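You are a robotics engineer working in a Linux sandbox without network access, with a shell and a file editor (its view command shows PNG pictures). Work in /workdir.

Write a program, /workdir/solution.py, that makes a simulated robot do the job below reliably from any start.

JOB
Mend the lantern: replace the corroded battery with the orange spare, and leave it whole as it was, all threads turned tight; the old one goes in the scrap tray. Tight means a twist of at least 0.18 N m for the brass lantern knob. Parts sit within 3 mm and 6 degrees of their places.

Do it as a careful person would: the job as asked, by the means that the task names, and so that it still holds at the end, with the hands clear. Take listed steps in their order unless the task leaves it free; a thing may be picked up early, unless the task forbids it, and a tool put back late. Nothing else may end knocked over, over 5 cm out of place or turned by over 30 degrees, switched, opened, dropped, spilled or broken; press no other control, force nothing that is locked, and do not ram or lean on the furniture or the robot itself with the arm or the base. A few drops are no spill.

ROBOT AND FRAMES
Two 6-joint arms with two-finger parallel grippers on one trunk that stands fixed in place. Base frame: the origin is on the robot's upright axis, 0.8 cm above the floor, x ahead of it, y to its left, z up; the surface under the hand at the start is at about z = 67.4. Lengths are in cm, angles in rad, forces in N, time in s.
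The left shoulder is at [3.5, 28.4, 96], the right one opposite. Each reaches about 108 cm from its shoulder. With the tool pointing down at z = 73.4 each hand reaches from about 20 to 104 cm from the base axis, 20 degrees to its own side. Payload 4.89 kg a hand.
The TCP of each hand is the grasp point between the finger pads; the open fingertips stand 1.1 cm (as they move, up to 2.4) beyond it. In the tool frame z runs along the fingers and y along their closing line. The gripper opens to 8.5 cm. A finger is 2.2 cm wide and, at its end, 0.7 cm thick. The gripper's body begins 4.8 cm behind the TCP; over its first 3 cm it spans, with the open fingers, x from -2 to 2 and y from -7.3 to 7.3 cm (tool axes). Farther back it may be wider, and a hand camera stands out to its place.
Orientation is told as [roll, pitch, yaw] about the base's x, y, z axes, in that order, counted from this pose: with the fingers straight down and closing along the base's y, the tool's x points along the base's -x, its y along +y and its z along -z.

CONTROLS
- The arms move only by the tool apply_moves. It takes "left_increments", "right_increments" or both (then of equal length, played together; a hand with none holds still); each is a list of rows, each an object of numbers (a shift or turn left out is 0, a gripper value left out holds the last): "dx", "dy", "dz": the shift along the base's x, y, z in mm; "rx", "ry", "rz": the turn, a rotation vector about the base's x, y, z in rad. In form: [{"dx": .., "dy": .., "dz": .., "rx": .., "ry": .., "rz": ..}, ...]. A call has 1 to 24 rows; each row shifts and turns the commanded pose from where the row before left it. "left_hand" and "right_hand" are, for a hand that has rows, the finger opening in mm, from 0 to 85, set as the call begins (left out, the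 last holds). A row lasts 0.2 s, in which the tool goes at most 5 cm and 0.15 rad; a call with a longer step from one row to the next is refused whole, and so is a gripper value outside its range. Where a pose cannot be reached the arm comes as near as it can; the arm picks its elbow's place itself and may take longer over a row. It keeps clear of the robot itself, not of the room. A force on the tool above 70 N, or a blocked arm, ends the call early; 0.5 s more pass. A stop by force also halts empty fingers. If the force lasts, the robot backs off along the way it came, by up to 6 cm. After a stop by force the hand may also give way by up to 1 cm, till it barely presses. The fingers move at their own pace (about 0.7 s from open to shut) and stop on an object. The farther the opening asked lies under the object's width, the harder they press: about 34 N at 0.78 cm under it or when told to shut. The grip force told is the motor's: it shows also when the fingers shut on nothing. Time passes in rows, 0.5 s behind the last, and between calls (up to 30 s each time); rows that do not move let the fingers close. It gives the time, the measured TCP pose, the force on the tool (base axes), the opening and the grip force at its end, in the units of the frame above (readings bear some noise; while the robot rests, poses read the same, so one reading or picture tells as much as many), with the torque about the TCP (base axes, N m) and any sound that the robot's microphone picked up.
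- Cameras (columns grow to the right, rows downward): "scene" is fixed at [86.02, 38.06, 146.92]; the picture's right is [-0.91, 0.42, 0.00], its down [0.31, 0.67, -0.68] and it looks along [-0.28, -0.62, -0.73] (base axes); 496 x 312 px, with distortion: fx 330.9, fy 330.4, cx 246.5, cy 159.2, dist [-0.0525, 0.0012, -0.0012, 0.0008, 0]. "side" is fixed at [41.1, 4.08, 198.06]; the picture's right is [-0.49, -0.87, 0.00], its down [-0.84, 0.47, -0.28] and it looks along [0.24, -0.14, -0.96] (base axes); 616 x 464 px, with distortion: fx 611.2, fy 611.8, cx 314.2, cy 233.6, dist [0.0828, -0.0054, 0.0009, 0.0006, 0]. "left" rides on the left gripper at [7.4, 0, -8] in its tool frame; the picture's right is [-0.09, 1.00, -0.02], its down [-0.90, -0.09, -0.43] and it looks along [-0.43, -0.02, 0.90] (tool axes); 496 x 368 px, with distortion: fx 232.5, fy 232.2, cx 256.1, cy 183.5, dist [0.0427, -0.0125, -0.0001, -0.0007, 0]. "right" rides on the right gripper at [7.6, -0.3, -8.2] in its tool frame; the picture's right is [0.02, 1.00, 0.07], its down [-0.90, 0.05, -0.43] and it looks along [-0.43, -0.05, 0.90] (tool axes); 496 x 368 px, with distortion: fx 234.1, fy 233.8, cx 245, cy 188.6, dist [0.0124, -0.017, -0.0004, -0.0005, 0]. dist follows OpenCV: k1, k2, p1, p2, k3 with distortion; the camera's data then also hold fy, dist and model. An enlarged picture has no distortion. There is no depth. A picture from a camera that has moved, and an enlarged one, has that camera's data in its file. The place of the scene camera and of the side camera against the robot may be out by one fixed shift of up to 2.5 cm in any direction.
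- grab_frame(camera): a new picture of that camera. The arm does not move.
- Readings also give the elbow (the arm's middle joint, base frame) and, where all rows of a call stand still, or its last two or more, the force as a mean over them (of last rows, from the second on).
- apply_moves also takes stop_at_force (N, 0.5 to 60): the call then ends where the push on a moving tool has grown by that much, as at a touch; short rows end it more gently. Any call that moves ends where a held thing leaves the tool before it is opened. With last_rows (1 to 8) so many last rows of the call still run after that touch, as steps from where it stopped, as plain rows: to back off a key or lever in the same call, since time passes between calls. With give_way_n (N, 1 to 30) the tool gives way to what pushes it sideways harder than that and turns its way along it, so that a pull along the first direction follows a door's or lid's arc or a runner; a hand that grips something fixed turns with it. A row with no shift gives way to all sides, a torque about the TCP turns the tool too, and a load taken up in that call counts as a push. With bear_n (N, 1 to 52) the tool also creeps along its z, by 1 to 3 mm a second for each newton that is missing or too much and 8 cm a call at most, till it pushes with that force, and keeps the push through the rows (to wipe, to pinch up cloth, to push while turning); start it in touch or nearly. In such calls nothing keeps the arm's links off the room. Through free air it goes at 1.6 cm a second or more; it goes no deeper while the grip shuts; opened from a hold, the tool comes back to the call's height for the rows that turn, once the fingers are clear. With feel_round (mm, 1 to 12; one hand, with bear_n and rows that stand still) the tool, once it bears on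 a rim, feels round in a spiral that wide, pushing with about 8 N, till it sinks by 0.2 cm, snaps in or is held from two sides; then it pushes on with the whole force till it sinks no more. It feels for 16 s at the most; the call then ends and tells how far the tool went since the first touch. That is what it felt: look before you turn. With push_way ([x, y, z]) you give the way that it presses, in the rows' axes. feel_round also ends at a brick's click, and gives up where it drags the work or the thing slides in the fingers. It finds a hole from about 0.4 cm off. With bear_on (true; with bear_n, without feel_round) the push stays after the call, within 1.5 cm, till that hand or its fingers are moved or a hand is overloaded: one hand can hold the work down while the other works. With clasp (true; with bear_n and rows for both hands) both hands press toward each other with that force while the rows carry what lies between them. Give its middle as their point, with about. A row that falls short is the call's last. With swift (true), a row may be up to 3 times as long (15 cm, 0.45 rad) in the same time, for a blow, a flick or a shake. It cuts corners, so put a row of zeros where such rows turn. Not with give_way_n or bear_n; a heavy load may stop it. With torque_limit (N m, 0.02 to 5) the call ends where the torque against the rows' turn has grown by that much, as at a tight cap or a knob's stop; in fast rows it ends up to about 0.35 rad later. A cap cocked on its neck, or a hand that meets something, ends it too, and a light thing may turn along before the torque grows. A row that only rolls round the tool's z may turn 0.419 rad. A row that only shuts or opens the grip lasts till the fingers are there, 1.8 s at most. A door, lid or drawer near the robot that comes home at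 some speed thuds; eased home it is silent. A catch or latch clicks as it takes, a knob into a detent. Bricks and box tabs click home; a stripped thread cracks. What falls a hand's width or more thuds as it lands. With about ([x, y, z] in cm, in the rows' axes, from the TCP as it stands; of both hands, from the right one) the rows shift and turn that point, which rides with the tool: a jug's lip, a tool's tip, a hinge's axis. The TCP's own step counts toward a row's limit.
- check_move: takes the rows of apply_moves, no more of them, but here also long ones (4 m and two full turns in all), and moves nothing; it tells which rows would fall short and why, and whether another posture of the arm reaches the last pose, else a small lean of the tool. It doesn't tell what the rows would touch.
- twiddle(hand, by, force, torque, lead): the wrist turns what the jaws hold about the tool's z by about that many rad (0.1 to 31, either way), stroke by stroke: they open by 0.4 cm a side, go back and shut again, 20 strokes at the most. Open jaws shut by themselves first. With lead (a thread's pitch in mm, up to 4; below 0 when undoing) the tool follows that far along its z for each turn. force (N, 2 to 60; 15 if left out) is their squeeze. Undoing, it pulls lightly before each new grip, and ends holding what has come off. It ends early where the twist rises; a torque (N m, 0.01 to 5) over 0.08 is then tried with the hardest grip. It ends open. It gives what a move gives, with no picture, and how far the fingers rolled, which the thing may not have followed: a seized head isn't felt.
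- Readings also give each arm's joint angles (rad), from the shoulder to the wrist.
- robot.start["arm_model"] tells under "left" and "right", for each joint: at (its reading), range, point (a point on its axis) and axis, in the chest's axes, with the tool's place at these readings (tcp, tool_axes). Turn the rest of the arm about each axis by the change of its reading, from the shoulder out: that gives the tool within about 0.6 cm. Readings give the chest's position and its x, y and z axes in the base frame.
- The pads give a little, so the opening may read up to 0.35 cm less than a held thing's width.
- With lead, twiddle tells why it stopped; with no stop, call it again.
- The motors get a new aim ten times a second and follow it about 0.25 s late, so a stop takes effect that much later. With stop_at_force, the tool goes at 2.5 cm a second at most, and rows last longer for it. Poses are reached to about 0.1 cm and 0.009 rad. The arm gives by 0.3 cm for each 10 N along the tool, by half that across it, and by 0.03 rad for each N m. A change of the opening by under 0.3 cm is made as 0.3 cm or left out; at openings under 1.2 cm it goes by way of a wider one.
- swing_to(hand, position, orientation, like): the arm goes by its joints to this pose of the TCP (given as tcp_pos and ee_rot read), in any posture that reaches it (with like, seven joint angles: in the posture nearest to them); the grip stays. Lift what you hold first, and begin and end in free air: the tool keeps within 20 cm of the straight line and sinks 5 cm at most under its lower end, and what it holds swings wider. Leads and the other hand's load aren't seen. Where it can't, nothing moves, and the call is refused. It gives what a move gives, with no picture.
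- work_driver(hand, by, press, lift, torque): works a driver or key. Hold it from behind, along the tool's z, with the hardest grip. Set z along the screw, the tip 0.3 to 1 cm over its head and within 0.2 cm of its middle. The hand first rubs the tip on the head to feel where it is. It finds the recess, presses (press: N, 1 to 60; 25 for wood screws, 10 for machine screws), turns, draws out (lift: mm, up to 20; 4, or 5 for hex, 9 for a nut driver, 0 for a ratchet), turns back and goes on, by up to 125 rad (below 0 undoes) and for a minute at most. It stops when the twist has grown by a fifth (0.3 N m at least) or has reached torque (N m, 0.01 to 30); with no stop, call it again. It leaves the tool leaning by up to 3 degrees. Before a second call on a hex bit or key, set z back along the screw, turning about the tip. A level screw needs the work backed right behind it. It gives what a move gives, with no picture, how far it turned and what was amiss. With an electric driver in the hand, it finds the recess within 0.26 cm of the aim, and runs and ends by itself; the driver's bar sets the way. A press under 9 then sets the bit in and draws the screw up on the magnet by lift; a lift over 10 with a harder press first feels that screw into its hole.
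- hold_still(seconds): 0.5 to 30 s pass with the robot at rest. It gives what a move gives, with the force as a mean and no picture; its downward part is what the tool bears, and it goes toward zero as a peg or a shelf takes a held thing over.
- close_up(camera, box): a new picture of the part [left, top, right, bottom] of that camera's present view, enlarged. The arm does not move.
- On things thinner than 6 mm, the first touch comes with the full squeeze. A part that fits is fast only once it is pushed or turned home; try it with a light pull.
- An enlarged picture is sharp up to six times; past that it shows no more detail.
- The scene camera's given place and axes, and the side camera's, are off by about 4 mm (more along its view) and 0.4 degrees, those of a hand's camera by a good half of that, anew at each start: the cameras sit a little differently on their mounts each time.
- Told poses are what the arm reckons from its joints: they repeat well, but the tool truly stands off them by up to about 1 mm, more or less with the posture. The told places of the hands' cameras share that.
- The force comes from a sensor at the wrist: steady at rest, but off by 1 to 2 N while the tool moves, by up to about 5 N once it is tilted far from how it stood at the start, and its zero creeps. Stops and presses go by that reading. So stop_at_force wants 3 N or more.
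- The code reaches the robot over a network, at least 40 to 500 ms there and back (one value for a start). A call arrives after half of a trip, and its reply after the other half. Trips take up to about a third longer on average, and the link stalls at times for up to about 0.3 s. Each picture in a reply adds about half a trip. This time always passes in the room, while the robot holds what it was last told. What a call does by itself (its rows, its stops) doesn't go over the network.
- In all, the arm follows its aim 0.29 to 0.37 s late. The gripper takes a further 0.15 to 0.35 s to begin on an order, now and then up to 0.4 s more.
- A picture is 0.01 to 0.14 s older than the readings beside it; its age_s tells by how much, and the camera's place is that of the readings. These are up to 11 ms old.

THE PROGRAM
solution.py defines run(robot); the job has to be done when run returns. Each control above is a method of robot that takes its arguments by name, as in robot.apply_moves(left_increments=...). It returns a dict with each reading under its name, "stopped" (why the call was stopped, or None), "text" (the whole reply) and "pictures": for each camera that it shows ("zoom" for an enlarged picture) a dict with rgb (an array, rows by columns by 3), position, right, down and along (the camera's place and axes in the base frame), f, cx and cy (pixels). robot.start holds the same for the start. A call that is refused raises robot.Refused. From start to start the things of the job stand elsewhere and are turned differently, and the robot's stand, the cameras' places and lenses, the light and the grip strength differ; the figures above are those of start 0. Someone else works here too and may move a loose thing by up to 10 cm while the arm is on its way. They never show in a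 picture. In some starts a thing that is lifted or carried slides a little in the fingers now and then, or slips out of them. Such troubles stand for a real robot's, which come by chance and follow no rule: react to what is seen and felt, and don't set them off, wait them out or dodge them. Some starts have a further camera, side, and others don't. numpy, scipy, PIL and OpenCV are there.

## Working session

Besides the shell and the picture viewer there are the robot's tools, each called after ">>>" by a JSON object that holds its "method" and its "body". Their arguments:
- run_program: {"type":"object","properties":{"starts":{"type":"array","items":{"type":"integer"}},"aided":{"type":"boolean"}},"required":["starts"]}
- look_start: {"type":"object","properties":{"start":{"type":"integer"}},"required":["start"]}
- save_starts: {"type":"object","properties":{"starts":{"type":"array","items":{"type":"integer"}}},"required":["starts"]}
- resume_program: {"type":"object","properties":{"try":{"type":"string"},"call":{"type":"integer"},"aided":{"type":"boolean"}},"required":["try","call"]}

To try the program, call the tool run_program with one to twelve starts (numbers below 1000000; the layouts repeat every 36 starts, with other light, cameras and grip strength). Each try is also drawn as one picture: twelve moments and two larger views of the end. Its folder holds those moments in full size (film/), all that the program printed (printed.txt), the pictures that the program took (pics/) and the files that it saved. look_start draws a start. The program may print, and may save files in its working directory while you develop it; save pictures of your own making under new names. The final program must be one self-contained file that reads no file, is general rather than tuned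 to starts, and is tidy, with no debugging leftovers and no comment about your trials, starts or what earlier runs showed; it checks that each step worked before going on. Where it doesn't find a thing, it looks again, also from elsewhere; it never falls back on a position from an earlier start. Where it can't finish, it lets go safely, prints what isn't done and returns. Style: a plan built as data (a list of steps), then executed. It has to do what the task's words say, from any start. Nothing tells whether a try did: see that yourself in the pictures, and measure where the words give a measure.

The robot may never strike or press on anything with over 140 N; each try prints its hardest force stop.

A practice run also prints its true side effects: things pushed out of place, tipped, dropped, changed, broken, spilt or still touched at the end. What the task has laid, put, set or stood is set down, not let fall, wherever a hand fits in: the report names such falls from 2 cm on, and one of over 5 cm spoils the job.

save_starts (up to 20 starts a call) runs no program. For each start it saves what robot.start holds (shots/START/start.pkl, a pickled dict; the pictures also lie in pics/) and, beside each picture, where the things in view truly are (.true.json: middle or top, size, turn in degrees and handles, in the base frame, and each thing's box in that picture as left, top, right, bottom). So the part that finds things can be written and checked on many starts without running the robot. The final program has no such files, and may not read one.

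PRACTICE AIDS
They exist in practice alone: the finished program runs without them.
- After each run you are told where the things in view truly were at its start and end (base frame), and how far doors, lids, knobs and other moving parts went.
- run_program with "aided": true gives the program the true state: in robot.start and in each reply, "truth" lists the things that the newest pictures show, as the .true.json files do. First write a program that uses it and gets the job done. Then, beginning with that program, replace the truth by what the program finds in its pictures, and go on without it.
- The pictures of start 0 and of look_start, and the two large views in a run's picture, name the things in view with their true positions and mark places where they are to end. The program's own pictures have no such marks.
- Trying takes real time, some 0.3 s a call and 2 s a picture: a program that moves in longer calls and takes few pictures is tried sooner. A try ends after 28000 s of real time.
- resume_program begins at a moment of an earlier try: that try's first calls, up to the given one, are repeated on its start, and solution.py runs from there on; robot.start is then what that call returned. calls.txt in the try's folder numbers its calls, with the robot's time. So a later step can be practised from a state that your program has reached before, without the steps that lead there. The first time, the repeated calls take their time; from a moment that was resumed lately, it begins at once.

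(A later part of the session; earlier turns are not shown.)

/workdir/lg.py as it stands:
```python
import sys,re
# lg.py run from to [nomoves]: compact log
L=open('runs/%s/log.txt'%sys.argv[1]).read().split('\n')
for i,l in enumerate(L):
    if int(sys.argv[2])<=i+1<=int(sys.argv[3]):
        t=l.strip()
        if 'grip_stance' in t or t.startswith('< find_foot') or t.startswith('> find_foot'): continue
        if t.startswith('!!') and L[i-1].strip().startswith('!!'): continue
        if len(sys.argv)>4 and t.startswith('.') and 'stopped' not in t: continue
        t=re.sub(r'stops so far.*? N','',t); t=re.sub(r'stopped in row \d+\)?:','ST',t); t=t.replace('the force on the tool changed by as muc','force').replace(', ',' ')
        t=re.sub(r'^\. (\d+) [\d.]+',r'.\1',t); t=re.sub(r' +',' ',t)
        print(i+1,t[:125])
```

```bash
cd /workdir && sed -n 1,400p job.py
```

```text
# ---------------------------------------------------------------- the lantern's build
# These are proportions: the lantern's true width and height are measured, and scale them.

FOOT = [Drum(4.5, 0.0, 0.85)]
SOCKET = [Drum(0.845, -0.4, 1.67)]
POLE = Drum(0.25, 4.9, 4.9)
CELL_HEAD = [Drum(0.63, 1.67, 4.75), POLE]
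GREY_CELL = [Drum(0.63, 0.0, 4.75, hue="grey"), POLE]
ORANGE_CELL = [Drum(0.63, 0.0, 3.85, hue="orange"), Drum(0.63, 3.85, 4.75), POLE]
GLOBE = [Drum(2.5, 0.0, 6.8, clear=True), Drum(2.3, 0.0, 6.8, clear=True)]
HOOD = [Drum(2.6, 0.54, 2.1), Drum(2.38, 2.1, 2.1), Drum(1.15, 2.1, 2.1), Drum(0.31, 2.1, 2.1)]
KNOB = [Drum(1.08, 0.0, 1.34, dome=0.42)]
LANTERN = FOOT + [drum.raised(7.6) for drum in HOOD[:2]] + [drum.raised(9.8) for drum in KNOB]
HOOD_TOP = 9.7
SOCKET_OFFSET = 1.22
HOLDER_PLATE = 1.2


@dataclass(eq=False)
class Part:
    """A piece that comes off the lantern or goes onto it."""
    name: str
    drums: list
    grip: float        # how far below its top the fingertips take it
    seat: float        # the height of its underside when it is set on the lantern
    entry: float       # how far it sinks from where it meets the lantern to its seat
    sure: float        # the likeness from which it counts as seen
    seated: bool = True
    body: Body = None
    seat_yaw: float = None
    rest_yaw: float = None

    @property
    def is_cell(self):
        return POLE in self.drums

    @property
    def ends(self):
        """The tilts and turns in which it may stand, leaving out upside down where that makes no difference."""
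        return [(0.0, 0.0)] + [(np.pi, 0.0)] * (self.drums not in (GLOBE, GREY_CELL))

    def grip_point(self, yaw, lean):
        """The TCP at which a tool in this attitude holds the part."""
        body, fingers = self.body, attitude(yaw, lean)[:, 2]
        above_middle = max(body.height / 2 - self.grip * body.scale[2] + 0.8, 0.4)
        tips = body.middle + above_middle * (body.axis if body.axis[2] > -0.5 else UP) + 0.8 * fingers
        tips[2] = max(tips[2], body.underside[2] + 0.2 + 1.1 * abs(np.sin(lean)))
        return tips - tip_reach(2 * body.radius) * fingers


# ---------------------------------------------------------------- the work

WORKPLACE = np.array([82.0, 3.0, 68.0])
WORKPLACE_REACH = (32.0, 68.0)
WORK_DEPTH = 22.5
REACHING_LEAN = 0.35
RIGHTING_LEAN = 0.5
STEADYING_LEAN = 0.8
STEEPEST_LEAN = 1.2
SQUEEZE = 0.8
ROUND_KNOB = 3.3
STROKE = 2.78
TWIST_BINDING = 0.07
TWIST_ENOUGH = 0.23
TWIST_AIM = 0.33


class Job:
    """What is known of the workplace, and the handgrips of the repair."""

    def __init__(self, robot):
        readings = dict(robot.start)
        self.arms = [Arm(robot, side, readings) for side in ("left", "right")]
        self.arm = self.worker = self.helper = None
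        self.parts = {part.name: part for part in (
            Part("knob", KNOB, grip=1.2, seat=10.25, entry=0.75, sure=0.33),
            Part("hood", HOOD, grip=1.35, seat=7.6, entry=3.4, sure=0.28),
            Part("globe", GLOBE, grip=2.5, seat=1.4, entry=0.8, sure=0.16),
            Part("old battery", GREY_CELL, grip=2.3, seat=2.6, entry=1.67, sure=0.24),
            Part("spare", ORANGE_CELL, grip=2.3, seat=2.6, entry=1.67, sure=0.24, seated=False))}
        self.held = self.hold = None
        self.views = []
        self.table = self.lantern = self.portrait = self.home = self.socket = self.tray = self.relay = None
        self.bad_spots = []

    # ------------------------------------------------------------ moving about

    @property
    def travel_height(self):
        """The TCP's height at which the fingers and what they hold pass over the lantern."""
        below = max(2.4, np.linalg.norm(self.hold.base)) if self.held else 2.4
        return self.lantern.base[2] + self.lantern.height + 1.2 + below

    def travel(self, point, yaw, lean=0.0):
        """Rises, crosses over everything with the tool upright and ends above the point."""
        arm = self.arm
        start, goal = (at_height(end, max(end[2], self.travel_height)) for end in (arm.aim, point))
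        rows = arm.rows_to(start, pace=1.2 if self.held else 3.0) + still(1) if start[2] > arm.aim[2] else []
        if arm.lean:
            rows += arm.rows_to(arm.within_reach(start), lean=0.0)
        over = arm.within_reach(goal)
        safe_roll = STROKE - 0.012 * apart(arm.aim, over)
        roll = np.clip(arm.yaw - arm.bearing(arm.aim), -safe_roll, safe_roll)
        rows += arm.rows_to(yaw=arm.bearing(arm.aim) + roll)
        rows += arm.rows_to(over, arm.bearing(over) + roll, pace=3.0) + arm.rows_to(yaw=yaw)
        if lean:
            rows += arm.rows_to(goal, lean=lean, pace=3.0)
        arm.play(rows, None if self.held or arm.opening > 8.0 else WIDE_OPEN)

    def withdraw(self, arm):
        arm.go(np.array([48.0, np.copysign(48.0, arm.base[1]), self.table.z + 32]), 0.0, 0.0)

    def stand_clear(self):
        if self.arm:
            self.travel(self.arm.aim, self.arm.bearing(self.arm.aim))
            self.withdraw(self.arm)

    def use(self, arm):
        if arm is not self.arm:
            self.stand_clear()
            self.arm = arm

    def standing(self, but=None):
        """The bodies on the table that a hand has to keep clear of."""
        return [self.lantern] + [part.body for part in self.parts.values()
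                                 if part.body and not part.seated and part not in (but, self.held)]

    def stance(self, arm, tcp_for, leans, avoid, liked=None, yaws=None):
        """The roomiest (TCP, yaw, lean) that the arm reaches, with the first lean that has any, or None."""
        bearing = arm.bearing(tcp_for(0.0, 0.0))
        liked = bearing if liked is None else liked
        yaws = liked + np.arange(-40, 41) * 0.14 if yaws is None else yaws
        for lean in leans:
            options = []
            for yaw in yaws[abs(yaws - bearing) < STROKE + 0.02]:
                point = tcp_for(yaw, lean)
                above = at_height(point, self.travel_height + (0.0 if self.held else 2.5))
                room = min([2.0] + [arm.clearance(body, point, yaw, lean) for body in avoid])
                if room > -0.5 and min(arm.slack(point, yaw, lean), arm.slack(above, yaw, lean)) >= 0.4:
                    options.append((room - 0.3 * abs(yaw - liked), yaw))
            if options:
                yaw = max(options)[1]
                return tcp_for(yaw, lean), yaw, lean
        return None

    def free_spots(self, shared):
        """Bare spots of the table that the working hand reaches, or both hands; the handiest come first."""
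        spots = self.table.grid[::3, ::3].reshape(-1, 3) * [1, 1, 0] + self.lantern.base * UP
        inset, room = (self.table.read(chart, spots) for chart in (self.table.inset, self.table.room))
        taken = [(self.lantern.base, 10.5), (self.tray, 11.0)] + [(body.middle, 8.5) for body in self.standing()]
        taken += [(spot, 7.5) for spot in self.bad_spots + ([] if shared or self.relay is None else [self.relay])]
        margin = np.min([inset - 4.5, room - 4.5] + [apart(spots, place) - gap for place, gap in taken], axis=0)
        cost = apart(spots, self.lantern.base) + 0.7 * self.table.depth(spots)
        cost -= 2.2 * inset.clip(0, 12) + 30 * margin.clip(max=0)
        for spot in spots[margin > -1.5][np.argsort(cost[margin > -1.5])]:
            above = spot + 20 * UP
            if self.worker.slack(above) > 1.0 and (
                    not shared or self.helper.slack(above, self.helper.bearing(spot), REACHING_LEAN) > 1.0):
                yield spot

    # ------------------------------------------------------------ looking

    def look_at(self, point, size, yaw, height=0.0, shift=0.0):
        """A picture of the point from above it, or from as near as the arm gets."""
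        z = max(self.travel_height, self.table.z + height)
        vantage = self.arm.within_reach(at_height(point + shift, z))
        bearing = self.arm.bearing(vantage)
        self.travel(vantage, np.clip(yaw, bearing - STROKE, bearing + STROKE))
        return self.arm.look(point, size)

    def survey(self):
        """Looks along the table with both hands, from a little farther out each time."""
        x = 62.0 + len(self.views)
        stations = [(self.arms[1], y) for y in (-2, -20, -38, -56)] + [(self.arms[0], y) for y in (62, 44, 26, 8)]
        self.arms[0].go(np.array([x, 62.0, 110.0]), 0.0, 0.25)
        for arm, y in stations:
            arm.go(np.array([x, y, 110.0]), 0.0, 0.25, WIDE_OPEN if arm.opening < 8.0 else None)
            self.views.append(arm.look(np.array([x + 17, y, WORKPLACE[2]]), 50.0))
        self.table = Table(self.views[-8:], WORKPLACE, WORKPLACE_REACH)
        usual = Body(LANTERN, np.zeros(3), np.array([1.0, 1.0, 0.95]))
        likeness, self.lantern = next(likely_places([usual], self.views[-8:], self.table.grid, self.table.inset > 0, 1))
        tray = self.table.find_tray(self.views)
        if likeness < 0.27 or not tray:
            raise Trouble(f"the {'lantern' if tray else 'scrap tray'} is not in sight")
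        self.tray = tray[0]

    def share_out(self):
        """Gives the work to the nearer hand, and fences both wrists off from the tall things at the table's back."""
        self.worker, self.helper = sorted(self.arms, key=lambda arm: apart(arm.base, self.lantern.base))
        self.withdraw(self.helper)
        self.arm = self.worker
        for arm in self.arms:
            arm.floor, arm.fence_normal = self.table.z + 10.0, self.table.inward
            arm.fence = max(self.table.front + WORK_DEPTH, self.lantern.base @ self.table.inward + 2.5)

    def find_foot(self, yaw):
        """Looks at the lantern with the hand at this yaw, following it if it has been moved. Gives the view."""
        for turn in (0.0, 1.5, -1.5):
            foot = replace(self.lantern, drums=FOOT)
            view = self.look_at(foot.base + (4.0 if self.held else 5.5) * UP, 15.0, yaw)
            likeness, foot = foot.best_near(view, 1.5)
            if likeness > 0.28:
                self.lantern.base = fit_place([(view, foot)]).base
                return view
            view = self.look_at(foot.base, 36.0, self.arm.bearing(foot.base) + turn, height=28.0)
            likeness, foot = foot.best_near(view, 15.0)
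            if likeness > 0.25:
                self.lantern.base = foot.base
        raise Trouble("the lantern is not in sight")

    def measure_lantern(self):
        """Measures the lantern, and the hand camera with it, from five sides."""
        arm = self.arm
        bearing = arm.bearing(self.lantern.base)
        views = [self.find_foot(bearing)]
        for turn, shift, height in ((0.0, -5.0, 21.0), (1.6, 6.0, 18.0), (-1.9, 0.0, 17.0), (-STROKE, 0.0, 0.0)):
            yaw = bearing + turn
            views.append(self.look_at(self.lantern.base + 6.5 * UP, 14.0, yaw, height, shift * heading(yaw)))
        seen = calibrate(views, self.lantern)
        if min(seen.best_near(view, 0.1)[0] for view in views) < 0.35:
            arm.mount_error = np.zeros(6)
            raise Trouble("the views of the lantern disagree")
        self.lantern, self.portrait = replace(seen), (views, seen)

    def feel_lantern(self):
        """Touches the hood on both sides of the knob, and corrects the measures by the height felt."""
        arm, lantern = self.arm, self.lantern
        self.find_foot(arm.bearing(lantern.base) - STROKE)
        touch = lantern.base + (HOOD_TOP * lantern.scale[2] + tip_reach(ROUND_KNOB)) * UP
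        arm.approach(touch + 1.5 * UP, ROUND_KNOB)
        if not arm.feel_down(touch[2] - 0.8) or arm.position[2] > touch[2] + 0.7:
            raise Trouble("the hood was not felt where it was seen")
        top = arm.position[2] - tip_reach(ROUND_KNOB)
        felt = calibrate(*self.portrait, lambda body: [100 * (body.base[2] + HOOD_TOP * body.scale[2] - top)])
        self.lantern = replace(felt, base=at_height(lantern.base, felt.base[2]))

    def find_socket(self, view, filled):
        """Finds the cell socket's offset from the lantern's axis."""
        socket = replace(self.seat(self.parts["hood"]), drums=SOCKET + CELL_HEAD if filled else SOCKET)
        socket.base[2] = self.lantern.base[2] + self.parts["spare"].seat * socket.scale[2]
        ring = np.array([[socket.base + SOCKET_OFFSET * socket.scale[0] * heading(a) for a in np.arange(0, 6.28, 0.04)]])
        likeness, socket = replace(socket, base=ring[0, socket.likeness(view, ring).argmax()]).best_near(view, 0.25)
        if likeness < 0.2:
            raise Trouble("the battery socket is not in sight")
        self.socket = at_height(fit_place([(view, socket)]).base - self.lantern.base, 0.0)

    def seat(self, part):
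        """The part's body when it is set on the lantern."""
        base = self.lantern.base + part.seat * self.lantern.scale[2] * UP
        return Body(part.drums, base + self.socket if part.is_cell else base, self.lantern.scale)

    def seat_yaws(self, part):
        """The yaws at which the hand may work at the part's seat: a cell's fingers must pass beside the rod."""
        if not part.is_cell:
            return None
        return np.arctan2(-self.socket[1], -self.socket[0]) + np.pi * np.arange(-2, 3)

    def sight_seat(self, part):
        """Looks at the part's seat from the side that the hand will work from. Gives the view."""
        bearing = self.arm.bearing(self.lantern.base)
        if not part.is_cell:
            return self.find_foot(bearing if part.seat_yaw is None else part.seat_yaw)
        for _ in range(3):
            view = self.find_foot(bearing if self.socket is None else self.socket_yaw)
            self.find_socket(view, part.seated)
            part.seat_yaw = self.socket_yaw
            if abs(part.seat_yaw - self.arm.yaw) < 0.4:
                break
        return view

    @property
    def socket_yaw(self):
        """The yaw that has the camera on the socket's side of the rod or, failing that, opposite."""
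        bearing = self.arm.bearing(self.lantern.base)
        roll = wrap(np.arctan2(-self.socket[1], -self.socket[0]) - bearing)
        return bearing + (roll if abs(roll) < STROKE - 0.1 else wrap(roll + np.pi))

    def sight_knob(self, yaw):
        """The likeness of the knob on the rod, and the gap that it leaves above the hood."""
        view = self.find_foot(yaw)
        gaps = np.arange(0.0, 1.2, 0.03)
        bases = self.lantern.base + np.outer(HOOD_TOP * self.lantern.scale[2] + gaps, UP)
        return max(zip(self.seat(self.parts["knob"]).likeness(view, bases[None])[0], gaps))

    def seen_seated(self, part):
        if part.drums == KNOB:
            return self.sight_knob(self.arm.yaw)[0] > part.sure
        view = self.sight_seat(part)
        if part.is_cell:
            return replace(self.seat(part), drums=CELL_HEAD).best_near(view, 0.25)[0] > 0.2
        return self.seat(part).best_near(view, 0.25)[0] > part.sure

    def confirm(self, part, guesses, yaw=None):
        """Looks closely from two sides; the guess that both views bear out best becomes the part's body."""
        middle = guesses[0].middle
        bearing = self.arm.bearing(middle)
        if yaw is None or self.arm.slack(at_height(middle, self.travel_height)) < 0.4:
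            yaw = bearing + 0.7
        views = [self.look_at(middle, 7.0 + guesses[0].height * 0.8, side)
                 for side in (yaw - np.copysign(1.4, yaw - bearing), yaw)]
        results = []
        for guess in guesses:
            (first, one), (second, other) = (guess.best_near(view, 1.5) for view in views)
            doubt = 0.15 * max(apart(one.base, other.base) - 0.2, 0.0) + 0.04 * (guess.axis[2] < -0.5)
            results.append(((first + second) / 2 - doubt, one, other))
        likeness, *bodies = max(results, key=lambda result: result[0])
        if likeness > part.sure:
            part.body = fit_place(list(zip(views, bodies)))
        return likeness > part.sure

    def variants(self, part, body):
        """The body on the table and on something low: a little turned if it is lying, else on either end."""
        tilts = part.ends
        if abs(body.axis[2]) < 0.5:
            tilts = [(np.pi / 2, np.arctan2(*body.axis[1::-1]) + turn) for turn in np.linspace(-0.15, 0.15, 7)]
        return [body.resting(at_height(body.middle, self.lantern.base[2] + rise * body.scale[2]), *tilt)
                for rise in (0.0, HOLDER_PLATE) for tilt in tilts]

    def arm_for(self, point):
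        """The working hand if it reaches the point when it leans, else the hand that is nearer."""
        above = at_height(point, self.travel_height + 3.0)
        if self.worker.slack(above, self.worker.bearing(point), 0.45) > 1.0:
            return self.worker
        return max(self.arms, key=lambda arm: arm.slack(above))

    def hiding_places(self, part, grid, doubt):
        """The grid's points at which the part may be: within `doubt` of its last place, or where the table was bare."""
        table = self.table
        allowed = (table.read(table.room, grid) > 0.5) & (table.depth(grid) < WORK_DEPTH + 9.0)
        allowed |= (apart(grid, part.body.middle) < doubt) | (apart(grid, self.lantern.base) < 8.0)
        allowed &= (table.read(table.inset, grid) > 0) & (apart(grid, self.lantern.base) > 2.5)
        for body in self.standing(but=part)[1:]:
            allowed &= apart(grid, body.middle) > body.radius + 0.5
        return allowed & (apart(grid, self.tray) > 6.0) if part.is_cell else allowed

    def search(self, part, doubt=11.0):
        """Combs the table round the part's last place for it, standing, lying or upside down."""
        last = part.body.middle
        tilts = part.ends + [(np.pi / 2, turn) for turn in np.arange(0, np.pi * len(part.ends), 0.17)]
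        postures = [part.body.resting(np.zeros(3), *tilt) for tilt in tilts]
        spots = plan_grid(at_height(last, self.lantern.base[2]), 33.0, 16.0).reshape(-1, 3)
        for spot in sorted(spots, key=lambda spot: apart(spot, last)):
            grid = plan_grid(spot, 9.0, 0.15)
            allowed = self.hiding_places(part, grid, doubt)
            if allowed.mean() < 0.1 or self.arm_for(spot).slack(spot + 20 * UP) < -14.0:
                continue
            self.use(self.arm_for(spot))
            view = self.look_at(spot + UP, 26.0, self.arm.bearing(spot), height=22.0)
            for likeness, guess in likely_places(postures, [view], grid, allowed, 2):
                if likeness > 0.75 * part.sure and self.confirm(part, self.variants(part, guess)):
                    return
        raise Trouble(f"the {part.name} is not to be found")

    def find_spare(self):
        spare = self.parts["spare"]
        upright = Body(ORANGE_CELL, HOLDER_PLATE * self.lantern.scale[2] * UP, self.lantern.scale)
        grid = plan_grid(self.lantern.base, (22.0, 45.0), 0.15)
        nearness = (self.table.read(self.table.inset, grid) > 0) * (1 - apart(grid, self.lantern.base) / 100)
        for _, guess in likely_places([upright], self.views[-8:], grid, nearness * (apart(grid, self.lantern.base) > 6), 4):
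            if self.arm_for(guess.base).slack(guess.base + 15 * UP) > -14.0:
                self.use(self.arm_for(guess.base))
                if self.confirm(spare, self.variants(spare, guess)):
                    break
        else:
            spare.body = upright.resting(self.lantern.base)
            self.search(spare, doubt=45.0)
        self.relay = next(self.free_spots(shared=True), None)

    # ------------------------------------------------------------ taking and leaving

    def grip_stance(self, part, arm):
        """The stance in which the hand can take the part where it is, or None."""
        body, yaws = part.body, None
        leans = (0.0, 0.2) * (arm is self.worker) + (REACHING_LEAN, 0.5, 0.7)
        if part.seated:
            return self.stance(arm, part.grip_point, leans, self.standing()[1:], part.seat_yaw, self.seat_yaws(part))
        if body.axis[2] < -0.5:
            leans = [RIGHTING_LEAN]
        elif body.axis[2] < 0.5:
            bearing = arm.bearing(body.middle)
            yaws = bearing + np.clip([wrap(np.arctan2(*-body.axis[1::-1]) - bearing)], -2.72, 2.72)
            leans = [RIGHTING_LEAN, 0.0, -REACHING_LEAN, -0.7]
        return self.stance(arm, part.grip_point, leans, self.standing(but=part), part.rest_yaw, yaws)

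    def arm_to_fetch(self, part, taker):
        """The hand that can take the part off the table; if both can, the one that is to have it."""
        nearer = self.arm_for(part.body.middle)
        able = [arm for arm in (taker, nearer, *self.arms) if self.grip_stance(part, arm)]
        return able[0] if able else nearer

    def locate(self, part):
        """Makes sure of the part's place just before it is taken."""
        if part.seated:
            self.sight_seat(part)
            part.body = self.seat(part)
            return
        stance = self.grip_stance(part, self.arm)
        if not self.confirm(part, [part.body], stance[1] if stance else None):
```

```bash
cd /workdir && sed -n 401,900p job.py; cat dev.py; cat ed.py
```

```text
            self.search(part)

    def grasp(self, part, point, yaw, lean):
        arm, width = self.arm, 2 * part.body.radius
        self.travel(point, yaw, lean)
        arm.approach(point + (part.grip + 0.8) * UP, width + (1.0 if part.seated and part.is_cell else 1.8))
        if not arm.feel_down(point[2], force=5.0, pace=0.5) or arm.position[2] < point[2] + part.grip / 2:
            arm.trim()
            arm.grip(width - SQUEEZE)
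        self.check_grip(part)

    def check_grip(self, part):
        """Fingers that shut on nothing at a seat show it to be empty, unless the lantern has just been moved."""
        excess, place = self.arm.opening - 2 * part.body.radius, self.lantern.base
        if abs(excess) > 0.35:
            self.let_go()
            if part.seated and excess < 0:
                self.find_foot(self.arm.yaw)
                part.seated = apart(place, self.lantern.base) > 1.0
            raise Trouble(f"the fingers missed the {part.name}")

    def note_held(self, part, body):
        """Notes the body's place in the tool's frame; the fingers have centred it between them."""
        arm = self.arm
        if part.seated:
            part.seat_yaw = arm.yaw
        self.held, part.seated = part, False
        self.hold = replace(body, base=(body.base - arm.position) @ arm.axes * [1, 0, 1], axes=arm.aim_axes.T @ body.axes)

    def carried(self, point, axes):
        """The held body with the tool in this pose."""
        return replace(self.hold, base=point + axes @ self.hold.base, axes=axes @ self.hold.axes)

    def resting_on(self, spot):
        """The TCP, as a function of yaw and lean, at which the held part rests on the spot."""
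        return lambda yaw, lean: spot - self.carried(np.zeros(3), attitude(yaw, lean)).underside

    @property
    def upright_lean(self):
        """The tool's lean at which the held part is upright."""
        return round(float(np.arctan2(-self.hold.axis[0], -self.hold.axis[2])), 6)

    def still_holding(self):
        return abs(self.arm.opening - 2 * self.hold.radius) < 0.4

    def take(self, part, taker=None):
        """Gets the part into the hand, after standing it up or having it passed over if need be."""
        taker = taker or self.worker
        for _ in range(7):
            if self.held is part:
                return
            self.use(self.worker if part.seated else self.arm_to_fetch(part, taker))
            self.locate(part)
            stance = self.grip_stance(part, self.arm)
            if stance:
                self.grasp(part, *stance)
                self.note_held(part, part.body)
                if self.arm is not taker or self.upright_lean and taker is self.worker:
                    self.set_down()
            elif part.seated or self.arm_to_fetch(part, taker) is self.arm:
                break
        raise Trouble(f"the {part.name} cannot be got at")

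    def let_go(self, gap=1.4):
        """Opens the fingers a little and lifts them clear."""
        arm, self.held = self.arm, None
        arm.play(arm.rows_to(at_height(arm.aim, max(arm.aim[2], self.travel_height)), pace=2.0), arm.opening + gap)

    def sink(self, z, slack):
        """Pushes lightly down, past a brief snag too. Tells whether the TCP came to rest near the height z."""
        arm = self.arm
        for _ in range(4):
            before = arm.position[2]
            if not arm.feel_down(z - 1.2, force=5.5, pace=0.25):
                return False
            if arm.position[2] < z + slack or arm.position[2] > before - 0.1:
                break
        if not self.still_holding():
            raise Trouble(f"the {self.held.name} has slipped out")
        return arm.position[2] < z + slack

    def lower(self, point, yaw, lean):
        """Carries the held part over and lowers it till it touches. Tells whether that was near the point."""
        self.travel(point, yaw, lean)
        slack = self.held.grip if self.bad_spots else 1.2
        self.arm.approach(point + (slack + 0.3) * UP)
        return self.sink(point[2], slack)

    def set_down(self, shared=False):
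        """Stands the held part on a free spot. If it is held so that it can't stand, it is laid down to be retaken."""
        arm, part, lying = self.arm, self.held, abs(self.upright_lean) > STEEPEST_LEAN
        lean, shared = round(self.upright_lean + lying * np.pi / 2, 4), shared or arm is self.helper
        for spot in self.free_spots(shared):
            stance = self.stance(arm, self.resting_on(spot), [lean], self.standing())
            if stance:
                break
        else:
            raise Trouble(f"there is no room for the {part.name}")
        if not self.lower(*stance):
            self.bad_spots.append(spot)
            raise Trouble(f"the {part.name} did not meet the table")
        body = self.carried(arm.position, arm.axes)
        part.body = body.resting(at_height(body.middle, spot[2]), lying * np.pi / 2, np.arctan2(*body.axis[1::-1]))
        part.rest_yaw = arm.yaw if not (lean or shared or lying) else None
        self.let_go()

    def recover(self):
        """After trouble, frees the hand: sets down what it holds, or notes where that was lost."""
        if not self.arm:
            return
        self.arm.play(still(3))
        if self.held and self.still_holding():
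            self.set_down()
            return
        lost = self.held
        if lost:
            place = self.carried(self.arm.position, self.arm.axes).base
            lost.body = self.hold.resting(at_height(place, self.lantern.base[2]))
        self.let_go()
        if lost and self.arm is self.worker and apart(lost.body.base, self.lantern.base) < 10.0:
            lost.seated = self.seen_seated(lost)

    def leave_off(self):
        """Lets go of what is still held where it meets something below, and takes the hands away."""
        if self.held:
            self.arm.feel_down(self.lantern.base[2] + 2.0, force=5.5, pace=0.3)
            self.let_go()
        self.stand_clear()

    # ------------------------------------------------------------ the steps of the repair

    def carry_lantern(self, goal):
        """Carries the closed lantern by its hood to the goal, just above the table."""
        arm, hood = self.arm, self.parts["hood"]
        self.locate(hood)
        yaw, way = arm.bearing(goal), at_height(goal - self.lantern.base, 0.0)
        self.grasp(hood, hood.grip_point(yaw, REACHING_LEAN), yaw, REACHING_LEAN)
        for step in (0.9 * UP, way, -0.9 * UP):
            arm.go(arm.aim + step, pace=0.4)
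        self.lantern.base = self.lantern.base + way
        self.let_go()

    def draw_near(self):
        """Brings the lantern nearer if it stands too far out for the upright tool."""
        place = self.lantern.base
        slack = self.arm.slack(place + 20 * UP)
        if slack < 1.8:
            self.home = place if self.home is None else self.home
            self.carry_lantern(place - (3.0 - slack) * heading(self.arm.bearing(place)))

    def put_back(self):
        if self.home is not None and apart(self.home, self.lantern.base) > 3.0:
            self.carry_lantern(self.home)

    def knob_grip(self):
        """The TCP at which the fingers hold the screwed-down knob and just clear the hood."""
        return self.lantern.base + (HOOD_TOP * self.lantern.scale[2] + 0.5 + tip_reach(2.2)) * UP

    def reach_knob(self, knob, roll):
        """Brings the open fingers round the knob on the rod, with the wrist rolled so far. Gives the knob's gap."""
        self.use(self.worker)
        arm = self.arm
        _, gap = self.sight_knob(arm.bearing(self.lantern.base) + roll)
        knob.body = self.seat(knob)
        grip = self.knob_grip() + max(gap - 0.1, 0.0) * UP
        arm.approach(grip, ROUND_KNOB)
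        arm.trim()
        return gap

    def unscrew(self, knob):
        """Undoes the knob stroke by stroke till a light pull lifts it; a push keeps the lantern from turning."""
        if not knob.seated:
            return
        self.reach_knob(knob, -STROKE)
        arm = self.arm
        arm.play(still(3))
        grip, first_yaw, idle = arm.aim, arm.yaw, arm.force[2]
        for stroke in range(14):
            press = 1.3 if stroke == 0 else 0.3
            arm.play(arm.rows_to(grip - press * UP) + still(1) + arm.rows_to(yaw=first_yaw + 2 * STROKE), opening=0.0)
            level = at_height(grip, arm.position[2])
            for pull in (0.25, 0.55, 0.9, 1.5):
                arm.play(arm.rows_to(level + pull * UP) + still(2))
                self.check_grip(knob)
                if arm.force[2] - idle < -3.5:
                    break
            else:
                self.note_held(knob, replace(knob.body, base=knob.body.base + (arm.position[2] - level[2]) * UP))
                return
            arm.go(level, pace=0.3)
            grip = grip + 0.08 * UP
            arm.play(arm.rows_to(yaw=first_yaw) + arm.rows_to(grip), opening=ROUND_KNOB)
        raise Trouble("the knob does not come off")

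    def put_aside(self, part):
        self.take(part)
        self.set_down()

    def sight_tray(self):
        """Looks at the tray, and round about if it has been moved. Tells whether a cell lies in it."""
        for turn, size, height in ((1.57, 24.0, 19.0), (-1.57, 44.0, 30.0), (0.0, 50.0, 34.0)):
            view = self.look_at(self.tray, size, self.arm.bearing(self.tray) + turn, height)
            found = self.table.find_tray([view])
            if found:
                self.tray = found[0]
                return found[1] > 2.5
        raise Trouble("the scrap tray is not in sight")

    def tray_stance(self):
        """The stance that rests the held cell aslant in the tray, so that it comes to lie in the middle."""
        arm, floor = self.arm, at_height(self.tray, self.lantern.base[2] + 0.35)
        outward = arm.bearing(floor) + np.copysign(STROKE - 0.05, arm.yaw - arm.bearing(floor))
        leans = [self.upright_lean - slant for slant in (0.85, 0.7, 0.55)]
        return self.stance(arm, self.resting_on(floor), leans, self.standing(), outward)

    def scrap(self, cell):
        if cell.seated or not self.sight_tray():
            self.take(cell)
            if self.tray_stance():
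                self.sight_tray()
            if not self.tray_stance():
                self.set_down(shared=True)
                self.take(cell, self.helper)
                self.sight_tray()
            stance = self.tray_stance()
            if not stance or not self.lower(*stance):
                raise Trouble("the tray's floor was not reached")
            cell.body = self.hold.resting(self.tray)
            self.let_go(gap=1.8)
            if not self.sight_tray():
                raise Trouble(f"the {cell.name} is not in the tray")
        cell.body = None

    def refit(self, part):
        """Sets the part on its seat, trying a little to each side where it doesn't sink home.

        If it isn't seen there afterwards, the fingers feel for it.
        """
        self.take(part)
        self.sight_seat(part)
        arm, seat = self.arm, self.seat(part).base
        stance = self.stance(arm, lambda *tilt: seat - attitude(*tilt) @ self.hold.base, [0.0],
                             self.standing()[1:], part.seat_yaw, self.seat_yaws(part))
        if not stance or not self.still_holding():
            raise Trouble(f"the {part.name} is not held so that it can be fitted")
        home, entry = stance[0], part.entry * self.lantern.scale[2]
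        self.travel(*stance)
        arm.approach(home + (entry + 0.9) * UP)
        for x, y in ((0, 0), (1, 0), (-1, 0), (0, 1), (0, -1), (2, 0), (-2, 0)):
            arm.go(home + attitude(arm.yaw) @ [0.15 * x, 0.15 * y, -entry - 0.9], pace=2.0)
            arm.trim(self.hold.base)
            if self.sink(home[2], slack=min(0.6 * entry, 0.5)):
                break
        else:
            raise Trouble(f"the {part.name} does not go home")
        part.seated = True
        self.let_go(gap=1.0)
        if not self.seen_seated(part):
            self.grasp(part, *stance)
            self.let_go(gap=1.0)

    def screw_down(self, knob):
        """Runs the knob down and tightens it. One that doesn't go down to the hood is taken off again."""
        if not knob.seated:
            self.refit(knob)
        twist = 0.0
        for _ in range(3):
            if twist < 2 * TWIST_BINDING:
                self.run_down(knob)
            down = self.sight_knob(self.arm.bearing(self.lantern.base) + STROKE)[1] < 0.3
            if down:
                with self.foot_held():
                    twist = self.tighten(knob)
            if twist > TWIST_ENOUGH:
                print(f"The knob is tightened to {twist:.2f} N m.")
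                return
        if not down:
            self.unscrew(knob)
        raise Trouble("the knob does not get tight")

    def run_down(self, knob):
        """Turns the knob on, stroke by stroke, till it begins to bind; a push keeps the lantern from turning."""
        self.reach_knob(knob, STROKE)
        arm, lowest = self.arm, self.knob_grip()
        first_yaw = arm.yaw
        for _ in range(11):
            arm.go(arm.aim - 0.6 * UP, opening=0.0)
            self.check_grip(knob)
            binds = arm.play(arm.rows_to(yaw=first_yaw - 2 * STROKE, turn_pace=0.117), torque_limit=TWIST_BINDING)
            arm.go(at_height(lowest, arm.position[2]))
            grip = at_height(lowest, max(arm.position[2], lowest[2]))
            arm.play(arm.rows_to(grip) + arm.rows_to(yaw=first_yaw), opening=ROUND_KNOB)
            if binds:
                return

    @contextmanager
    def foot_held(self):
        """The helping hand presses the lantern's foot onto the table, with a finger on each side of the globe."""
        arm, lantern = self.helper, self.lantern
        yaw, opening = arm.bearing(lantern.base), 2 * self.seat(self.parts["globe"]).radius + 1.3
        contact = lantern.base + 1.05 * UP - 2.1 * heading(yaw)
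        point = contact - attitude(yaw, STEADYING_LEAN) @ [1.1, 0.0, tip_reach(opening)]
        before = point + 5.0 * UP - 9.0 * heading(yaw)
        try:
            arm.go(before, yaw, STEADYING_LEAN, opening)
            arm.approach(point + 0.8 * UP)
            if not arm.feel_down(point[2] - 1.0, force=6.0):
                raise Trouble("the helping hand did not feel the foot")
            arm.go(arm.aim - 1.1 * UP, pace=0.3)
            yield
        finally:
            arm.ease_off()
            arm.go(before, pace=2.0)
            self.withdraw(arm)

    def tighten(self, knob):
        """Turns the knob on in small steps, till it is tight or the pads slip. Gives the greatest twist read."""
        self.reach_knob(knob, STROKE)
        arm, idle, twist = self.arm, [], 0.0
        for _ in range(3):
            arm.play(still(2))
            idle.append(arm.twist)
        arm.grip(0.0)
        self.check_grip(knob)
        with suppress(Slip):
            for _ in range(22):
                arm.go(yaw=arm.yaw - 0.08)
                reading = arm.twist - np.mean(idle)
                twist = max(twist, reading)
                if twist > TWIST_AIM or twist > max(TWIST_ENOUGH, reading) + 0.06:
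                    break
        self.let_go()
        return twist

    def inspect(self):
        """Looks whether the lantern is whole and the old battery still lies in the tray."""
        view = self.find_foot(self.arm.bearing(self.lantern.base))
        if self.lantern.best_near(view, 0.2)[0] < 0.35:
            raise Trouble("the lantern does not look whole")
        if not self.sight_tray():
            raise Trouble("the old battery is not seen in the tray")


# ---------------------------------------------------------------- the plan

PLAN = [
    ("find the table, the lantern and the tray", Job.survey, None),
    ("share out the work between the hands", Job.share_out, None),
    ("measure the lantern", Job.measure_lantern, None),
    ("bring the lantern within reach", Job.draw_near, None),
    ("feel the lantern's height", Job.feel_lantern, None),
    ("find the spare", Job.find_spare, None),
    ("unscrew the knob", Job.unscrew, "knob"),
    ("put the knob aside", Job.put_aside, "knob"),
    ("put the hood aside", Job.put_aside, "hood"),
    ("put the globe aside", Job.put_aside, "globe"),
    ("lay the old battery in the scrap tray", Job.scrap, "old battery"),
    ("put the spare in", Job.refit, "spare"),
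    ("put the globe back", Job.refit, "globe"),
    ("put the hood back", Job.refit, "hood"),
    ("set the knob on the rod", Job.refit, "knob"),
    ("screw the knob tight", Job.screw_down, "knob"),
    ("stand the lantern where it was", Job.put_back, None),
    ("look the work over", Job.inspect, None),
    ("take the hands away", Job.stand_clear, None),
]
TRIES = 4


def attempt(action, on_trouble):
    """Tries an action a few times. Tells whether it worked in the end."""
    for _ in range(TRIES):
        try:
            action()
            return True
        except (Trouble, ValueError) as trouble:
            print(f"Trouble: {trouble}")
            if not on_trouble():
                break
    return False


def run(robot):
    job = Job(robot)

    def free_hand():
        return attempt(job.recover, lambda: True)

    for number, (_, step, name) in enumerate(PLAN):
        arguments = [job.parts[name]] if name else []
        if not attempt(lambda: step(job, *arguments), free_hand):
            attempt(job.leave_off, lambda: True)
            print("Not done: " + "; ".join(what for what, _, _ in PLAN[number:]) + ".")
            return
    print("The lantern is mended.")


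# ---- development hooks
import builtins, pickle, traceback, functools
_T={}; _C=[0,0]; _D=[0]
def _log(*a):
    with open('log.txt','a') as f: builtins.print(' '*_D[0]+' '.join(str(x) for x in a),file=f)
def _s(x):
    if isinstance(x,Part): return x.name
    if isinstance(x,Body): return 'B%s%s'%(x.base.round(2),'' if x.axis[2]>.999 else x.axis.round(2))
    if isinstance(x,Arm): return x.side
    if isinstance(x,View): return 'v%d'%x.n
    if isinstance(x,(tuple,list)): return '('+','.join(_s(y) for y in x[:4])+')'
    if isinstance(x,np.ndarray): return str(x.round(2))
    if isinstance(x,(float,np.floating)): return '%.2f'%x
    return str(x)
class _Spy:
    def __init__(s,r): s.r=r; s.start=r.start; s.Refused=r.Refused
    def __getattr__(s,n):
        def f(**k):
            rep=getattr(s.r,n)(**k); _C[1]+=1
            for t in rep.get('truth',[]): _T[t['name']]=t
            if n=='apply_moves':
                h='left' if 'left_increments' in k else 'right'
                extra=[l[:16]+l[28:70] if l.startswith('stopped in') else l[:110] for l in rep['text'].split('\n') if not l.startswith(('left','right','chest','clock'))]
                _log('.',_C[1],rep['clock'],h[0],rep[h+'_tcp_pos'],rep[h+'_ee_rot'][1:],'F',rep[h+'_ft_force'],'T',rep[h+'_wrist_torque'][2],'w',rep[h+'_gripper_width'],*extra)
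            return rep
        return f
_vi=View.__init__
def _vinit(self,pic,arm):
    _vi(self,pic,arm); self.n=_C[0]; _C[0]+=1
    pickle.dump(dict(pic=pic,side=arm.side,position=arm.position,axes=arm.axes,opening=arm.opening,truth=dict(_T),err=arm.mount_error),open('v%03d_%s.pkl'%(self.n,_TAG[-1]),'wb'))
View.__init__=_vinit
_TAG=['x']
def _wrap(cls,n,quiet=False):
    f=getattr(cls,n)
    @functools.wraps(f)
    def g(self,*a,**k):
        if not quiet: _log('>',n,*map(_s,a)); _TAG.append(n+''.join('-'+x.name[:3] for x in a if isinstance(x,Part)))
        _D[0]+=1
        try: r=f(self,*a,**k)
        except Trouble as e: _log('!!',n,e); raise
        finally:
            _D[0]-=1
            if not quiet: _TAG.pop()
        if r is not None and not (quiet and _TAG[-1].endswith('_lantern') and a[1]>1) and not (n=='best_near' and _TAG[-1].startswith('confirm') and any(t.startswith('search') for t in _TAG)): _log('<',n,*(map(_s,a) if quiet else ()),'=',_s(r))
        if n in('measure_lantern','feel_lantern'): _log('LANTERN',_s(self.lantern),self.lantern.scale.round(3),self.arm.mount_error.round(3),'table',_s(self.table.z))
        if n=='confirm' and r:
            t=_T.get({'knob':'brass lantern knob','hood':'solar lantern hood','globe':'clear lantern globe','spare':'orange spare'}.get(a[0].name,'corroded battery'),{})
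            _log('FOUND',_s(a[0].body.middle),_s(a[0].body.axis),'true',t.get('centre'),t.get('tilt'))
        if n=='note_held': _log('HOLD',_s(self.hold),self.upright_lean)
        return r
    setattr(cls,n,g)
for _n in 'survey measure_lantern find_spare unscrew put_aside scrap refit screw_down tighten inspect search confirm seen_seated find_foot grasp set_down lower recover sight_tray sink take note_held feel_lantern draw_near put_back carry_lantern reach_knob run_down sight_knob'.split(): _wrap(Job,_n)
for _n in 'grip_stance tray_stance'.split(): _wrap(Job,_n,True)
_wrap(Body,'best_near',True); _wrap(Table,'find_tray',True)
_lp=likely_places
def likely_places(*a):
    for r in _lp(*a): _log('likely',_s(r)); yield r
PLAN=[(w,getattr(Job,f.__name__),n) for w,f,n in PLAN]
_run=run
def run(robot):
    try: _run(_Spy(robot))
    except Exception: builtins.print(traceback.format_exc()[-700:])
class F:
    def __init__(s,n): s.n=n; s.s=open(n).read()
    def sub(s,a,b):
        assert s.s.count(a)==1,(s.s.count(a),a)
        s.s=s.s.replace(a,b)
    def block(s,start,end,new):
        assert s.s.count(start)==1,(s.s.count(start),start)
        i=s.s.index(start); j=s.s.index(end,i); s.s=s.s[:i]+new+s.s[j:]
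    def save(s): open(s.n,'w').write(s.s)
```

```bash
cd /workdir; ls runs | tail -20; python3 lg.py 022_start78 1 40
```

```text
021_start42
021_start44
021_start47
021_start48
021_start51
021_start52
021_start54
021_start55
022_start72
022_start74
022_start76
022_start78
022_start79
022_start80
022_start82
022_start85
022_start87
022_start88
022_start89
022_start91
1 > survey
2 .1 l [61.99 62.02 110.0] [-0.25 -0.002] F [-0.3 -0.3 -0.8] T 0.01 w 8.53
3 .2 r [61.97 -2.12 110.12] [-0.248 0.002] F [0.2 0.2 -0.6] T -0.04 w 8.53
4 .4 r [61.94 -20.0 110.09] [-0.248 0.002] F [0.0 -0.5 -0.2] T -0.01 w 8.53
5 .6 r [61.94 -37.98 110.04] [-0.248 0.002] F [0.4 0.0 -0.4] T -0.02 w 8.53
6 .8 r [61.96 -55.98 110.07] [-0.248 0.002] F [0.0 -0.1 -0.2] T -0.03 w 8.53
7 .10 l [61.98 62.0 109.97] [-0.251 -0.001] F [-0.1 0.1 -1.0] T 0.0 w 8.53
8 .12 l [61.93 44.01 109.94] [-0.251 -0.001] F [-0.2 0.4 -0.6] T 0.0 w 8.53
9 .14 l [62.0 25.93 109.91] [-0.25 -0.001] F [-0.2 0.0 -0.8] T -0.01 w 8.53
10 .16 l [61.99 7.91 109.88] [-0.25 -0.001] F [0.3 0.4 -1.5] T -0.01 w 8.53
11 likely (0.42,B[89.75 -8.5 71.5 ])
12 < find_tray (v0,v1,v2,v3) = ([ 83.5 -22.5 71.5],0.00)
13 .18 l [47.92 48.03 103.51] [-0.005 -0.005] F [0.2 0.0 0.4] T 0.02 w 8.53
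14 > measure_lantern
16 .19 r [89.78 -8.36 86.0] [0.0 0.47] F [0.2 -0.4 -0.1] T -0.03 w 8.53
17 .20 r [89.8 -8.37 86.03] [0.0 0.23] F [-0.1 -0.5 0.0] T -0.03 w 8.53
18 < best_near v8 1.50 = (0.24,B[89.2 -8.34 71.5 ])
19 .22 r [86.77 -8.74 99.46] [-0.002 0.232] F [0.5 0.5 -0.1] T -0.02 w 8.53
20 < best_near v9 15.00 = (0.34,B[89.2 -8.64 71.5 ])
21 .24 r [89.22 -8.46 86.04] [0.0 0.232] F [0.2 0.0 0.3] T -0.02 w 8.53
22 < best_near v10 1.50 = (0.24,B[89.2 -8.49 71.5 ])
23 .26 r [86.75 -8.87 99.4] [-0.002 1.737] F [-0.1 0.1 0.0] T -0.01 w 8.53
24 < best_near v11 15.00 = (0.36,B[89.36 -8.49 71.5 ])
25 .28 r [89.38 -8.26 86.01] [0.004 0.227] F [-0.4 -0.1 -0.4] T -0.01 w 8.53
26 < best_near v12 1.50 = (0.23,B[89.2 -8.49 71.5 ])
27 .30 r [86.76 -8.82 99.48] [-0.002 -1.267] F [0.1 -0.2 -0.2] T -0.03 w 8.53
28 < best_near v13 15.00 = (0.33,B[89.05 -8.34 71.5 ])
29 !! find_foot the lantern is not in sight
31 > recover
32 .32 r [86.76 -8.81 99.47] [-0.002 -1.267] F [0.2 -0.3 -0.5] T -0.02 w 8.53
33 .33 r [86.76 -8.81 99.47] [-0.002 -1.267] F [0.4 -0.1 -0.1] T -0.03 w 8.53
34 > measure_lantern
36 .34 r [89.08 -8.11 86.06] [0.0 0.241] F [-0.3 0.2 0.3] T 0.0 w 8.53
37 < best_near v14 1.50 = (0.24,B[89.21 -8.49 71.5 ])
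38 .36 r [86.76 -8.83 99.48] [0.0 0.237] F [0.0 0.2 -0.1] T -0.03 w 8.53
39 < best_near v15 15.00 = (0.35,B[89.21 -8.64 71.5 ])
40 .38 r [89.22 -8.43 86.05] [0.001 0.237] F [-0.2 -0.2 0.3] T -0.01 w 8.53
```

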